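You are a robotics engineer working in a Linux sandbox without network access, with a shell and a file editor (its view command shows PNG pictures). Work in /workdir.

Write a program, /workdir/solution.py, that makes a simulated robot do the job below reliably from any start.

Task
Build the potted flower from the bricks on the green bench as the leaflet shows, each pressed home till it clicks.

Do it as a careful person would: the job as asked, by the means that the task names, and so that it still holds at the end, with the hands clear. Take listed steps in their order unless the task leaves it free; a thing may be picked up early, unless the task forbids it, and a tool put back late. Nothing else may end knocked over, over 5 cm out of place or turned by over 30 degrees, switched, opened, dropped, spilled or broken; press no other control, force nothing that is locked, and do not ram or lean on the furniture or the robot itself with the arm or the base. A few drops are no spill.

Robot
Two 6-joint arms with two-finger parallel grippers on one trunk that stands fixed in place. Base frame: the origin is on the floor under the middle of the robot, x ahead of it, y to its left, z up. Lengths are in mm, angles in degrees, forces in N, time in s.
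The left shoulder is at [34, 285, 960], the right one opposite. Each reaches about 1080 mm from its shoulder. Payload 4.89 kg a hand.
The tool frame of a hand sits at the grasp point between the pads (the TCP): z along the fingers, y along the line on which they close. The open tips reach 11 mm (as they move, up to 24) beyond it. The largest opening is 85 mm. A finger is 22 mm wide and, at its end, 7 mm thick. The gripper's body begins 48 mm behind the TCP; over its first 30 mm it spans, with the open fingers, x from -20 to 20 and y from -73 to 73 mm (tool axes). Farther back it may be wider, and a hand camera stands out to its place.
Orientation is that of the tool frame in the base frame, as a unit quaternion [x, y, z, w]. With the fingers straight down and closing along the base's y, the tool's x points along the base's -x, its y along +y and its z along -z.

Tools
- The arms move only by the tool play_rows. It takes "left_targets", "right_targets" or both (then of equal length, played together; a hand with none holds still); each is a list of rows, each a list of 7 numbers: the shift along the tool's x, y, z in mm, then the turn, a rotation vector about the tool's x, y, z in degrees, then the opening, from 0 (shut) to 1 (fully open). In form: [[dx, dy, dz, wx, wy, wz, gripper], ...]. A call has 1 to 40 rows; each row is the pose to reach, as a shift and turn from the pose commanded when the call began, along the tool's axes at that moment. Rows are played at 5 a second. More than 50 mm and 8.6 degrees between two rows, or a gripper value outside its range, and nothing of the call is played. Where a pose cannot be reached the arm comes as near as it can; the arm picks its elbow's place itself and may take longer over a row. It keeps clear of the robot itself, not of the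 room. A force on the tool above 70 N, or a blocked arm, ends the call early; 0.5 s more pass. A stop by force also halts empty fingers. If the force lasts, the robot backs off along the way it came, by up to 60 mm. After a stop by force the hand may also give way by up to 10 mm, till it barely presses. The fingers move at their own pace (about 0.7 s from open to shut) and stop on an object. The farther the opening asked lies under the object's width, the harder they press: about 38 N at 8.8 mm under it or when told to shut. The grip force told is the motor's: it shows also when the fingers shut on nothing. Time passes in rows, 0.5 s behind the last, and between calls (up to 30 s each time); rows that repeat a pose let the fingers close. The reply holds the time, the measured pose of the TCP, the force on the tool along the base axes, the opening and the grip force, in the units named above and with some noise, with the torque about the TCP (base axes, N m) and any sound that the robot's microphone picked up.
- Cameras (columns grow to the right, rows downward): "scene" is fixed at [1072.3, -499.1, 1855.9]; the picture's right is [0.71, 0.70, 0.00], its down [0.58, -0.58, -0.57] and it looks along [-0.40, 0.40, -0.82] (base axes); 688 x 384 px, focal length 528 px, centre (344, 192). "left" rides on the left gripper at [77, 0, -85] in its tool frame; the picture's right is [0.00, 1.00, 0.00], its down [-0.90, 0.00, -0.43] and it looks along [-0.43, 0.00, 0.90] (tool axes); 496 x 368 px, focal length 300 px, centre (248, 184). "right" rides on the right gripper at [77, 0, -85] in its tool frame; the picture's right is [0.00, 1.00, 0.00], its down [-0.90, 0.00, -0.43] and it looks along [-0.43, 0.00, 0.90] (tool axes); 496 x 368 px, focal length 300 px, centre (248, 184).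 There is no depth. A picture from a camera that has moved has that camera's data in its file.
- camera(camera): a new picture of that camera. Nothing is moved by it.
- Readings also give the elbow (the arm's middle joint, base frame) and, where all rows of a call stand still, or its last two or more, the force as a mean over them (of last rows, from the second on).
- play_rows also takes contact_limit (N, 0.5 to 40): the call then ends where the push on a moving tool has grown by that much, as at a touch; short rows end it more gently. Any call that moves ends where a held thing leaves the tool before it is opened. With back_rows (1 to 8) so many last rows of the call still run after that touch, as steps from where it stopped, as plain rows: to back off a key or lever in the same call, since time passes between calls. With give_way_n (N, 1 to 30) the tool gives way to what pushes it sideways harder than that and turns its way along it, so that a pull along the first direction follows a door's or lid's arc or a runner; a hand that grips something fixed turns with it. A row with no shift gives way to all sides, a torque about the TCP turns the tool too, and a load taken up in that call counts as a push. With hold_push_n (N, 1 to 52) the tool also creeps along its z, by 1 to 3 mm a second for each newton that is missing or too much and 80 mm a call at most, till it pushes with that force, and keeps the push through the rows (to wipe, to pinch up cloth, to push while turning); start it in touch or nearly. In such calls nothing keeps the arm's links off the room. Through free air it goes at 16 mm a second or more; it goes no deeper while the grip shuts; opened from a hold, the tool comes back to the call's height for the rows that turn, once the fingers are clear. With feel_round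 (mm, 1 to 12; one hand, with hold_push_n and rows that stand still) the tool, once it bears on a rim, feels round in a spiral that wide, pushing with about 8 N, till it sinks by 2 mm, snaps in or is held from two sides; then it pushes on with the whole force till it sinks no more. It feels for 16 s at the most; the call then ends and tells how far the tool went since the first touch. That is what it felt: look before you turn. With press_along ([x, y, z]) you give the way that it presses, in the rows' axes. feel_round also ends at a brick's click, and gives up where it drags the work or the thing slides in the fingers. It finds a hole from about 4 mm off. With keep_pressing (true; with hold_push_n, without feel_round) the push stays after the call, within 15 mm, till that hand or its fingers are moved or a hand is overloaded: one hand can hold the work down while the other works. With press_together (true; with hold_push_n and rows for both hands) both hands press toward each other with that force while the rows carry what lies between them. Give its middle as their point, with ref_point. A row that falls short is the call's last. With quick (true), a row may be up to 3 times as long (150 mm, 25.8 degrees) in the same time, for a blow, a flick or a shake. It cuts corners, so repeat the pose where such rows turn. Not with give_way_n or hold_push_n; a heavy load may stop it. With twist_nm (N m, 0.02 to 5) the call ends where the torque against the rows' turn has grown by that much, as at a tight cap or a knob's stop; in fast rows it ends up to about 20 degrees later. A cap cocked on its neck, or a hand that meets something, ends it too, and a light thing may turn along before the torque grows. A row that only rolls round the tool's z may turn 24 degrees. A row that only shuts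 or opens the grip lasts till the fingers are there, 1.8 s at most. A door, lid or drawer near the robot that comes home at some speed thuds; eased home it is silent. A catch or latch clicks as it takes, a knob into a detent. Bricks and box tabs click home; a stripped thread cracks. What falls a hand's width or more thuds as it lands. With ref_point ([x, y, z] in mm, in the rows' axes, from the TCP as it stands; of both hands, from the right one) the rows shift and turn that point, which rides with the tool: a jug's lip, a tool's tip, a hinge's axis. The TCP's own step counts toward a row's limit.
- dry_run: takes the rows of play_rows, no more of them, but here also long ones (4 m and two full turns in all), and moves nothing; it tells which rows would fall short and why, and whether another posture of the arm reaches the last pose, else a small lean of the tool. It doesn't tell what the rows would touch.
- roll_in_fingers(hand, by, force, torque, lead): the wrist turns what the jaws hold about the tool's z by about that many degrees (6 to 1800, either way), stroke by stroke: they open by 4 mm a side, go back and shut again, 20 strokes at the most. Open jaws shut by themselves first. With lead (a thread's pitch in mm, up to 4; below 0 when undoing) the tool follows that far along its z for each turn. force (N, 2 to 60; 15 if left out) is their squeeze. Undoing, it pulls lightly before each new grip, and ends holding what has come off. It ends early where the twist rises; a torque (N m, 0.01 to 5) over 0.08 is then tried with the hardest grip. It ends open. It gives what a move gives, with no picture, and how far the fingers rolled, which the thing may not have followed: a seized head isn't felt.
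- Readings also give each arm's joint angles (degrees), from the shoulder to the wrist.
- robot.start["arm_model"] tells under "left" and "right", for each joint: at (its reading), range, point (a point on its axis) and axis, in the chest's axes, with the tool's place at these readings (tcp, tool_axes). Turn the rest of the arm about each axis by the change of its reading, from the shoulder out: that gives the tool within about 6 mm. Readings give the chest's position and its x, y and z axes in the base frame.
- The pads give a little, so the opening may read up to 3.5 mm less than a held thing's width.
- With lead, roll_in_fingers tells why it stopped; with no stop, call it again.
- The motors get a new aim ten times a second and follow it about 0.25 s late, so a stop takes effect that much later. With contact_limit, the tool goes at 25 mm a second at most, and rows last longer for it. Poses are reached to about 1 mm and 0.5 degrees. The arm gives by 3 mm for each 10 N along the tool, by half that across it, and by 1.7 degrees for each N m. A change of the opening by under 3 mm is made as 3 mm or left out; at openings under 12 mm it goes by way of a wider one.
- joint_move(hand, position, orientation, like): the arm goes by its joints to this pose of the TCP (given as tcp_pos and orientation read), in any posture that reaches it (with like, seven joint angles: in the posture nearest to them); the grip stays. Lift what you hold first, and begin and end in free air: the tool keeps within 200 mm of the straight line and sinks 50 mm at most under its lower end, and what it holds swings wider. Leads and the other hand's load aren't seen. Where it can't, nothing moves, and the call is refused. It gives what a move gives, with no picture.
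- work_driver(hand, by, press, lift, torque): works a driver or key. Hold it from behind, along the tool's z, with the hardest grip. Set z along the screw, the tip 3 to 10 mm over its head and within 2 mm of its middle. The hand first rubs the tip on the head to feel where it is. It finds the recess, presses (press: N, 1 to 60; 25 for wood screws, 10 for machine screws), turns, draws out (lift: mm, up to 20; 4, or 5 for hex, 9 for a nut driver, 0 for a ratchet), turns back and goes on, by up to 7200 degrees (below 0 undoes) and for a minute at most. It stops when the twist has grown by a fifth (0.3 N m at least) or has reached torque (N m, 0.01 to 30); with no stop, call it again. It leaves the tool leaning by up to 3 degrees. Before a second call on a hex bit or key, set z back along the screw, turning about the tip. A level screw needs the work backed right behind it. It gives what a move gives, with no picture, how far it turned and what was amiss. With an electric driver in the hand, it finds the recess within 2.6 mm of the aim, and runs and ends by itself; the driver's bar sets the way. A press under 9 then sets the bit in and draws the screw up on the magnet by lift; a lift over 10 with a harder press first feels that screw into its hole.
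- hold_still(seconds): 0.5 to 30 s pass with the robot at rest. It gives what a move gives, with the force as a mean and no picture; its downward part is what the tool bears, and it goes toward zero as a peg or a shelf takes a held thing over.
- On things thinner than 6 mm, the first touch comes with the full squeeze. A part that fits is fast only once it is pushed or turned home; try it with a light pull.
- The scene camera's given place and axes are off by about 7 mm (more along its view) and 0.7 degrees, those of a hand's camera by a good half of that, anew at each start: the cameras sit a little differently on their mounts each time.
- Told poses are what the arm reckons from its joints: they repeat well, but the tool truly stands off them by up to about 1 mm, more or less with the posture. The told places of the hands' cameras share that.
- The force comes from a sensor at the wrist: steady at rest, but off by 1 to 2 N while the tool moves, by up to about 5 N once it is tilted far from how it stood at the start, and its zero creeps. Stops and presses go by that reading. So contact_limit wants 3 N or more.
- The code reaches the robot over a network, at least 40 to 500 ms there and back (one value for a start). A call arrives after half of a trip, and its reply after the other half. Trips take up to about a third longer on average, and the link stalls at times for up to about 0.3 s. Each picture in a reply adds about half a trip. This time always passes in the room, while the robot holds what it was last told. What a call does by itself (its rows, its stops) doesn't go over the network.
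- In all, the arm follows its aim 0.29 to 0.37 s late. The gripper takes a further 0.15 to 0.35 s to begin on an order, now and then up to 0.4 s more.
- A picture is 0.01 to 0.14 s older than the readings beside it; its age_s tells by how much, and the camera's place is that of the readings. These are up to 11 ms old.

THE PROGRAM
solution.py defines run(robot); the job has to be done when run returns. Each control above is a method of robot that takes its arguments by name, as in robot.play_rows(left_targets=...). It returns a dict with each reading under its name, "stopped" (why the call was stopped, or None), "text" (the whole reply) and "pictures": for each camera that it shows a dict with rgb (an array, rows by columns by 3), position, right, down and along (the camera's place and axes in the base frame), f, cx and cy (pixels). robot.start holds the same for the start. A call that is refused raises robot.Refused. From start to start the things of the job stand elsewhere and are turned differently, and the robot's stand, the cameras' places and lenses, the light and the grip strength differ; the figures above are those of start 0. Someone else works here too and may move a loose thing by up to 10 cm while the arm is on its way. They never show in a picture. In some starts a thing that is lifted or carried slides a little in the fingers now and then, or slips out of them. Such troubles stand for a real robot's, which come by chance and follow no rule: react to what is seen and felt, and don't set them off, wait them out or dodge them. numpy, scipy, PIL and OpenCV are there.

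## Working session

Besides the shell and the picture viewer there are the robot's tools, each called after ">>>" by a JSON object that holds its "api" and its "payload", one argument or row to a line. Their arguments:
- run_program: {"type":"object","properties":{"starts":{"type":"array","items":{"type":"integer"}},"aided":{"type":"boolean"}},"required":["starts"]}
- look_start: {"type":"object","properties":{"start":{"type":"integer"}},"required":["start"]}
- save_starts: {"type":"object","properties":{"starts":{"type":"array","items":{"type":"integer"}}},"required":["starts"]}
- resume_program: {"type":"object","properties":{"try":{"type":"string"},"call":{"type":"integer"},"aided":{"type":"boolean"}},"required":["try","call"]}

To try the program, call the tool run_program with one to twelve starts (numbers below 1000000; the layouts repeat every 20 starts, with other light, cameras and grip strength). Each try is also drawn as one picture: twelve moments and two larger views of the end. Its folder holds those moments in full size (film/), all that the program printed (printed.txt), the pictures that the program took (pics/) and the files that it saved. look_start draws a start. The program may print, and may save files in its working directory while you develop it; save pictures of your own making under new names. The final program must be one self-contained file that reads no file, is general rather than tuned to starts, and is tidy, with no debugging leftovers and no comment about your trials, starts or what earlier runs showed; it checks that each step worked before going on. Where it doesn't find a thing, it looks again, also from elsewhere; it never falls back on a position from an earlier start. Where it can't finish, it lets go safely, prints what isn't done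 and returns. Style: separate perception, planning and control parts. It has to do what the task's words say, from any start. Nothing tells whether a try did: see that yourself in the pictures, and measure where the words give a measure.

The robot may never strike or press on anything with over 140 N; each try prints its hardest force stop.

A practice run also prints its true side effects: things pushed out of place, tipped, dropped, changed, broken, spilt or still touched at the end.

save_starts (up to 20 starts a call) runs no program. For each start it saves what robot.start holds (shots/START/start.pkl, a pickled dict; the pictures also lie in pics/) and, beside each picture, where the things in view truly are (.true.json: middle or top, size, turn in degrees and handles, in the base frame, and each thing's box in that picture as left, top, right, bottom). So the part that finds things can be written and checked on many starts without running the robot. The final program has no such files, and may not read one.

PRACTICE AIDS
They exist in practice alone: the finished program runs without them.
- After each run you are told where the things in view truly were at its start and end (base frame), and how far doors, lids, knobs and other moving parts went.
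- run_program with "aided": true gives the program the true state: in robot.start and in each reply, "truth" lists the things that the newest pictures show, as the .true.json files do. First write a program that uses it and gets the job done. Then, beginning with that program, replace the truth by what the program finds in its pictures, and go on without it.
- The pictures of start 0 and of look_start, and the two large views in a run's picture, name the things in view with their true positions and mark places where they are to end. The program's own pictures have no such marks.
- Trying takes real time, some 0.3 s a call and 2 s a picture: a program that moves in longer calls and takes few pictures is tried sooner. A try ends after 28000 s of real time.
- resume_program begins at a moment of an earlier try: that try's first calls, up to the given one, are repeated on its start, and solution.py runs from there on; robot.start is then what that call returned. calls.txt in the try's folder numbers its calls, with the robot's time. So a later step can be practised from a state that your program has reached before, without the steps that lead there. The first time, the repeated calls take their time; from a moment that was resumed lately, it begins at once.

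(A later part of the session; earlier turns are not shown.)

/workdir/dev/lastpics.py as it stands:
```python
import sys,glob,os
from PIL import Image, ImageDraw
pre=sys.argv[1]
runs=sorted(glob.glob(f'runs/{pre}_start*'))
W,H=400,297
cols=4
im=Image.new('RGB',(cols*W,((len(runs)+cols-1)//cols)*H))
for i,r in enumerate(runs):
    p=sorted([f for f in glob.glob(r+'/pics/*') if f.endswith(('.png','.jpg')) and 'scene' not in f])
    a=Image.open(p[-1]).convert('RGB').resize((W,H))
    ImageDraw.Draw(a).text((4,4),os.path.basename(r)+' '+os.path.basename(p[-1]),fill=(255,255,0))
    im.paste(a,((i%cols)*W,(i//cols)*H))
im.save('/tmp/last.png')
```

```bash
cd /workdir && python3 dev/lastpics.py 041; cat runs/04[01]_*/printed.txt | grep -v "pressed home\|easier" | sort | uniq -c; sed -n 2195,2550p solution.py
```

```text
      3 A joint may have sprung, so the flower gets a last press from the top.
     23 The potted flower is built.
      1 Trouble: the black 2x4 plate has slid in the fingers.
      1 Trouble: the black 2x4 plate is not as it was.
      1 Trouble: the green 2x2 brick is not as it was.
      1 Trouble: the green 2x6 plate has slid in the fingers.
      1 Trouble: the red 2x2 brick is not as it was.
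      1 Trouble: the red 2x4 brick is not as it was.
      1 Trouble: the white 2x2 tile has slid in the fingers.
      1 Trouble: the white 2x2 tile is not as it was.
    # Taking parts and setting them down

    def pick(self, planned):
        """Takes a part, after a last look at it from close by."""
        self.switch_to(planned.side)
        top, hand, kind = self.top, self.hand, planned.part.kind
        self.failed_grasps.append(planned.tool)
        self.travel(shifted(planned.tool, (0, 0, LOOK_HEIGHT)), planned.opening)
        view = self.look()
        grasp = regrasp(top, planned)
        if grasp is None:
            top.doubt(planned.part)
            raise Trouble(f"the {kind} is not as it was")
        top.loose.remove(grasp.part)
        top.add_clue(kind.colour, grasp.part.middle)
        self.lower_fingers(grasp, hand.as_seen_in(view, grasp.tool))
        hand.set_fingers(0)
        if not grasp.width - 4 < hand.opening < grasp.breadth + 3:
            hand.set_fingers(grasp.opening)
            raise Trouble(f"the fingers did not close on the {kind}")
        self.held, self.held_width, self.held_opening = as_held(grasp), max(grasp.width, hand.opening), hand.opening
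        if is_on_plant(top, grasp.part) and not self.comes_off_plant():
            self.let_go()
            self.may_press = True
            raise Trouble(f"the {kind} sticks to the plant")
        self.failed_grasps.pop()
        top.clues.pop()
        hand.rise(LIFT)

    def lower_fingers(self, grasp, tool):
        """Brings the open fingers down beside a part; for a low grip they feel for the bench."""
        hand, bench = self.hand, self.top.height
        hand.move(shifted(tool, (0, 0, 24)), within=0.8)
        if fingertip_height(grasp.tool, grasp.width) < bench + 2:
            has_touched = hand.feel(shifted(tool, (0, 0, bench - 6 - fingertip_height(tool, hand.opening))))
            error = fingertip_height(hand.pose, hand.opening) - bench
            if not has_touched or abs(error) > 3.5:
                raise Trouble(f"the fingers did not reach the bench beside the {grasp.part.kind}")
            tool = shifted(tool, (0, 0, grasp.tool[2, 3] + error - tool[2, 3]))
            hand.play([tool] * 3)  # Fingers that the bench has bent spring back here, which may end the call early.
            hand.move(tool, within=0.4)
        elif hand.feel(tool):
            raise Trouble(f"a finger met something on the way down to the {grasp.part.kind}")

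    def check_hold(self):
        if self.hand.opening < self.held_opening - 2.5:
            raise Trouble(f"the fingers have lost their hold on the {self.held.kind}")

    def sticks_to_plant(self):
        """Raises the held part bit by bit; if the plant comes along, sets both down again."""
        hand, start, views = self.hand, self.hand.pose, [self.hand.view()]
        for height in TEST_LIFTS:
            hand.rise(height)
            views.append(hand.view())
            if plant_came_along(*views[-2:], self.top, self.held):
                hand.feel(shifted(start, (0, 0, -LIFT - 5)))
                return True
        return False

    def comes_off_plant(self):
        """Lifts the held part off the plant; one that has caught on the wrong studs is pried off."""
        top, hand = self.top, self.hand
        if not self.sticks_to_plant():
            return True
        if lies_in_slot(top, moved([self.held], hand.pose)[0]):
            return False
        print(f"Prying the {self.held.kind} off the plant.")
        hand.pry(prying_poses(top, hand.side, hand.pose, self.held, self.held_width))
        return not self.sticks_to_plant()

    def let_go(self):
        self.hand.set_fingers(self.held_width + OPENING_SPARE)
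        self.held = None

    def leave_part(self):
        """Lets go of the held part where it is, and looks how it has come to lie."""
        part = moved([self.held], self.hand.pose)[0]
        self.let_go()
        self.top.hint(part.middle, 80)
        self.top.add_clue(part.kind.colour, part.middle)
        self.search_is_due = True
        self.hand.rise(LOOK_HEIGHT)
        self.look()

    def find_landing(self):
        """The nearest place to set the held part down, with its studs as near to upright as the arm allows."""
        hand, held = self.hand, self.held
        for tilt, _ in [*righting_tilts(held), (0, 0)]:
            tools = islice(landings(self.top, hand.side, held, self.held_width, hand.pose, tilt), 30)
            _, tool = lowest_landing(self.room, hand.pose, tools, hand.opening, held)
            if tool is not None:
                return tool
        raise Trouble(f"there is no place to put the {held.kind} down")

    def set_down(self, tool):
        """Sets the held part down on the bench with the tool about at this pose, or elsewhere if it is not free."""
        top, hand = self.top, self.hand
        for is_last in (False, False, True):
            spot = np.append(carry(tool, self.held.middle)[:2], top.height)
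            self.travel(shifted(tool, (0, 0, LIFT)))
            self.look()
            tool = landing(self.held, self.held_width, spot, *yaw_and_tilt(tool))
            if is_last or self.room.gap_from_above([tool], self.held_width + OPENING_SPARE, self.held, 0)[0] > 1:
                is_borne = hand.feel(shifted(tool, (0, 0, top.height - fingertip_height(tool, self.held_width) - 8)))
                self.check_hold()
                if is_borne and (is_last or hand.height < tool[2, 3] + 4.5):
                    self.leave_part()
                    return
                hand.move(shifted(tool, (0, 0, LIFT + max(0.0, hand.height - tool[2, 3]))))
            top.cluttered |= cells_near(spot, 25)
            tool = self.find_landing()
        raise Trouble(f"the {self.held.kind} finds no bench under it")

    # Setting parts in

    def aim(self):
        """Brings the held part over its slot and looks; gives the tool's pose with the part pressed home."""
        top, hand = self.top, self.hand
        for _ in range(5):
            options = seatings(top, top.built, self.held, self.held_width)
            if not options:
                raise Trouble(f"the {self.held.kind} cannot be set in as it is held")
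            turn, tool, _ = min(options, key=lambda option: awkwardness(*option[1:])
                                + turn_between(hand.pose, option[1]) / 150)
            self.travel(shifted(tool, (0, 0, LIFT)))
            view = self.look()
            if not self.held_is_seen or not is_held_square(self.held):
                raise Trouble(f"the {self.held.kind} has slid in the fingers")
            if top.plant_is_fresh:
                seated = seat_pose(view, top, moved([self.held], view.tool)) @ turn @ inverse(self.held.pose)
                if distance(seated, tool) < 8 and turn_between(seated, tool) < 5:
                    return hand.as_seen_in(view, seated)
            elif not self.search(lambda: top.plant_is_fresh):
                break
        raise Trouble("the plant cannot be made out")

    def lower_onto_studs(self, seated):
        """Comes down beside any neighbour, closes up to it, and feels for the studs till it rests squarely on them.

        A neighbouring plate is hardly higher than the studs, so the height for closing up to it is felt first.
        """
        hand, aside, hover = self.hand, neighbour_clearance(self.top), HOVER
        hand.move(shifted(seated, aside + (0, 0, LIFT)))
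        if hand.feel(shifted(seated, aside + (0, 0, HOVER))):
            raise Trouble(f"the {self.held.kind} met something above its slot")
        if aside.any() and self.held.kind.height == PLATE and hand.feel(shifted(seated, aside), 4):
            hover = hand.height - seated[2, 3] + 1.0
        for _ in range(MOST_HOPS):
            hand.move(shifted(seated, (0, 0, hover)), within=0.25)
            if not hand.feel(shifted(seated, (0, 0, -2)), 4):
                raise Trouble(f"the {self.held.kind} did not meet the studs")
            miss = (hand.pose - seated)[:3, 3]
            if np.hypot(*miss[:2]) < WELL_AIMED or miss[2] < ON_BEVELS:
                break
        self.check_hold()

    def press_in(self, seated):
        """One try at pressing the held part home; tells whether it clicked, slid in the fingers, or did neither."""
        hand = self.hand
        hand.click_heights = []
        self.lower_onto_studs(seated)
        for _ in range(2):
            if not hand.press_home(seated[2, 3], *push_range(self.top.built)):
                return SLID
            if hand.has_clicked_at(seated[2, 3]):
                return CLICKED
        return NEITHER

    def set_in(self):
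        """Presses the held part home in the next slot; one that slides or sticks is left there for the fingertips."""
        self.may_press = True
        for nudge in NUDGES:
            seated = self.aim() @ pose((*nudge, 0))
            outcome = self.press_in(seated)
            if outcome == CLICKED:
                self.let_go()
                self.hand.move(shifted(seated, (0, 0, LOOK_HEIGHT)))
                self.count_in(MOST_PROUD)
                return
            has_sunk = self.hand.height < seated[2, 3] + HOME_WITHIN
            if outcome == SLID or self.sticks_to_plant():
                self.leave_part()
                return
            if has_sunk:
                raise Trouble(f"the {self.held.kind} has slid in the fingers")
            self.hand.move(shifted(seated, (0, 0, LIFT)))
        raise Trouble(f"the {self.held.kind} does not find the studs")

    def press_with_fingertips(self, number):
        """Presses on top of a slot's part till it clicks home or is felt to be down at every spot."""
        self.switch_to(BUILDER)
        hand, spots_down = self.hand, 0
        hand.click_heights, tools = [], pressing_poses(self.top, number, hand.pose)
        self.travel(shifted(tools[0], (0, 0, LIFT)), 0)
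        for tool in tools * 2:
            hand.move(shifted(tool, (0, 0, hand.height - tool[2, 3])))
            if hand.feel(shifted(tool, (0, 0, -3))) and hand.height < tool[2, 3] + 2 * STUD_HEIGHT:
                hand.press_home(tool[2, 3], *push_range(number))
            spots_down = spots_down + 1 if abs(hand.height - tool[2, 3]) < HOME_WITHIN else 0
            hand.rise(12)
            is_home = spots_down >= (1 if hand.has_clicked_at(tool[2, 3]) else len(tools))
            if is_home:
                break
        hand.move(shifted(tools[0], (0, 0, LOOK_HEIGHT)), FULL_OPENING)
        if not is_home:
            self.look()
            raise Trouble(f"the {SLOTS[number].kind} does not go home")

    def count_in(self, most_proud):
        """Counts the next slot as filled, unless views of the plant show it empty or its part standing too high."""
        top, number, slot, eyes, denials = self.top, self.top.built, SLOTS[self.top.built], [], 0
        top.built += 1
        view = self.look()
        while view and denials < 2:
            part, match = part_in_slot(view, top.base, number)
            if top.plant_is_fresh and is_borne_out(match):
                if part.pose[2, 3] < top.plant[-1].pose[2, 3] + most_proud:
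                    break
                top.built -= 1
                top.loose.append(part)
                raise Trouble(f"the {slot.kind} stands too high")
            denials += top.plant_is_fresh and match.edges < 0.55
            eyes.append(view.camera[:3, 3])
            view = len(eyes) < 3 and self.look_from(close_ups(part.middle, self.hand.pose, eyes))
        if denials > 1:
            top.hint(top.base[:3, 3], 130)
            top.built -= 1
            raise Trouble(f"the {slot.kind} is not in its slot")
        print(f"Step {slot.step}: the {slot.kind} is pressed home.")

    # The order of work

    def transfer(self, parts):
        """Brings one of these parts, or one in their way, to where the builder can take it; False if it cannot."""
        plan = best_transfer(self.top, parts, {**PARKING, self.hand.side: self.hand.pose}, self.failed_grasps)
        if plan:
            print(f"Moving the {plan.grasp.part.kind} to where it is easier to take.")
            self.pick(plan.grasp)
            self.set_down(plan.landing)
        return plan is not None

    def tidy(self):
        """Deals with a part that lies awkwardly, while the plant is not yet in the way; False if there is none."""
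        top = self.top
        handy = [part for part in top.loose if is_handy(top, part, part)]
        awkward = [part for part in top.loose if part not in handy and part.kind in top.short_of(handy)]
        if self.transfer(awkward):
            return True
        for part in awkward:
            if part.blur > SHARP_ENOUGH:
                part.blur = SHARP_ENOUGH
                self.look_from(close_ups(part.middle, self.hand.pose, []))
                return True
        return False

    def fetch(self, candidates):
        """Sets one of these parts in the next slot or, if none can be taken for that, brings one to hand."""
        top = self.top
        options = [(cost + discredit(grasp, self.failed_grasps), grasp) for part in candidates
                   for cost, grasp in direct_grasps(top, part, top.built, top.parts(part))]
        if options:
            self.pick(min(options, key=itemgetter(0))[1])
            self.set_in()
        elif not self.transfer(candidates):
            for part in candidates:
                top.doubt(part)
            top.looked *= 0.5
            top.caution *= 0.6
            raise Trouble(f"no {(candidates or [SLOTS[top.built]])[0].kind} can be taken")

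    def advance(self, may_tidy):
        """Does the next useful thing; whatever lies loose on the plant comes first."""
        top, kind = self.top, SLOTS[self.top.built].kind
        if self.search_is_due or not any(part.kind == kind for part in top.loose):
            top.suspect_plant()
            self.search(lambda: not top.missing(), clues_after=1)
            self.search_is_due = False
        strays = [part for part in top.loose if is_on_plant(top, part)]
        unpressed = [part for part in strays if self.may_press and lies_in_slot(top, part)]
        if unpressed:
            self.may_press = False
            self.press_with_fingertips(top.built)
            top.loose.remove(unpressed[0])
            self.count_in(np.inf)
        elif strays or not (may_tidy and self.tidy()):
            self.fetch(strays or [part for part in top.loose if part.kind == kind])

    def recover(self):
        """Leaves the hand empty and in free air."""
        top, hand = self.top, self.hand
        hand.rest(1.0)
        if self.held and hand.opening < self.held_width - 9:
            print(f"The {self.held.kind} has slipped out of the fingers.")
            top.hint(hand.pose[:3, 3], 150)
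            self.held = None
        if self.held:
            self.held_opening = hand.opening
            self.look()
            if is_on_plant(top, moved([self.held], hand.pose)[0]) and self.sticks_to_plant():
                self.leave_part()
        if self.room.gap([hand.pose], hand.opening, self.held, 0)[0] < 20 or hand.height < top.height + 120:
            hand.rise(LIFT)
        if self.held:
            self.set_down(self.find_landing())

    def attempt(self, step):
        """Runs a step and tells whether it went without trouble; after trouble it clears up as far as it can."""
        for is_first, action in ((True, step), (False, self.recover), (False, self.recover), (False, self.recover)):
            try:
                action()
                return is_first
            except SETBACKS as trouble:
                print(f"Trouble: {trouble}.")
                self.search_is_due = True
        if self.held:
            raise Trouble(f"the {self.held.kind} cannot be put down")
        return False

    def build(self):
        top = self.top
        self.prepare()
        while top.built < len(SLOTS):
            built, troubles, top.caution, top.cluttered[:] = top.built, 0, 1.0, False
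            for count in range(MOST_ROUNDS):
                may_tidy = troubles < MOST_TROUBLES / 2 and count < MOST_ROUNDS / 2
                troubles += not self.attempt(lambda: self.advance(may_tidy))
                if top.built != built or troubles == MOST_TROUBLES:
                    break
            if top.built == built:
                raise Trouble(f"the {SLOTS[built].kind} of step {SLOTS[built].step} could not be set in")
        if self.hands[BUILDER].has_heard_pop:
            print("A joint may have sprung, so the flower gets a last press from the top.")
            self.press_with_fingertips(len(SLOTS) - 1)

    def withdraw(self):
        """Lets go of anything still held, as low as it will go, and takes the arm out of the way."""
        hand = self.hand
        if self.held:
            hand.feel(shifted(hand.pose, (0, 0, max(-115.0, self.top.height - hand.height))))
            self.let_go()
            hand.rise(LOOK_HEIGHT)
        self.travel(PARKING[hand.side])


def run(robot):
    job = Job(robot)
    try:
        job.build()
        print("The potted flower is built.")
    except SETBACKS as trouble:
        left = ", ".join(f"{slot.kind} (step {slot.step})" for slot in SLOTS[job.top.built:])
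        print(f"Not finished: {trouble}. Still to be set in: {left or 'nothing'}.")
    try:
        job.withdraw()
    except SETBACKS as trouble:
        print(f"The arm could not be parked: {trouble}.")
```

View /tmp/last.png

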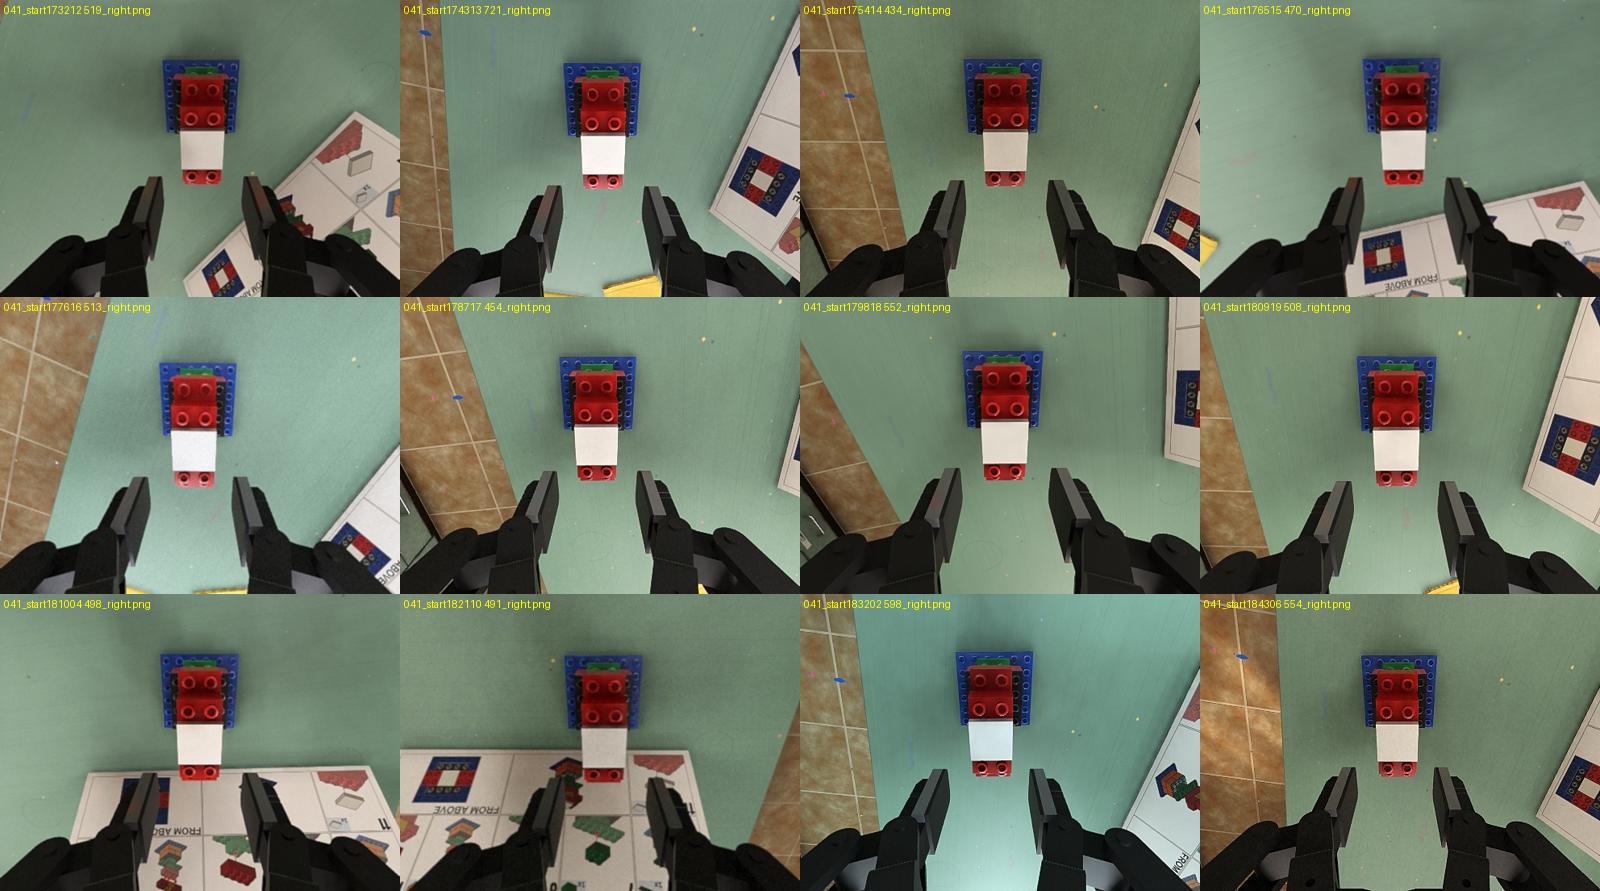

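```bash
cd /workdir && md5sum solution.py runs/04[01]_*/solution.py | cut -c1-32 | sort | uniq -c; grep -n "has_heard_pop" solution.py; grep -n "^import\|^from" solution.py; grep -c "" solution.py
```

```text
     24 2a918cde749b724766f51676a6a08000
1903:        self.click_heights, self.has_heard_pop = [], False
1921:        self.has_heard_pop |= "pop" in heard
2525:        if self.hands[BUILDER].has_heard_pop:
6:from collections import defaultdict, namedtuple
7:from copy import copy
8:from dataclasses import dataclass
9:from functools import cached_property, lru_cache
10:from heapq import nsmallest
11:from itertools import islice, pairwise, product
12:from operator import itemgetter
14:import cv2
15:import numpy as np
16:from scipy.optimize import least_squares
17:from scipy.spatial.transform import Rotation
2550
```

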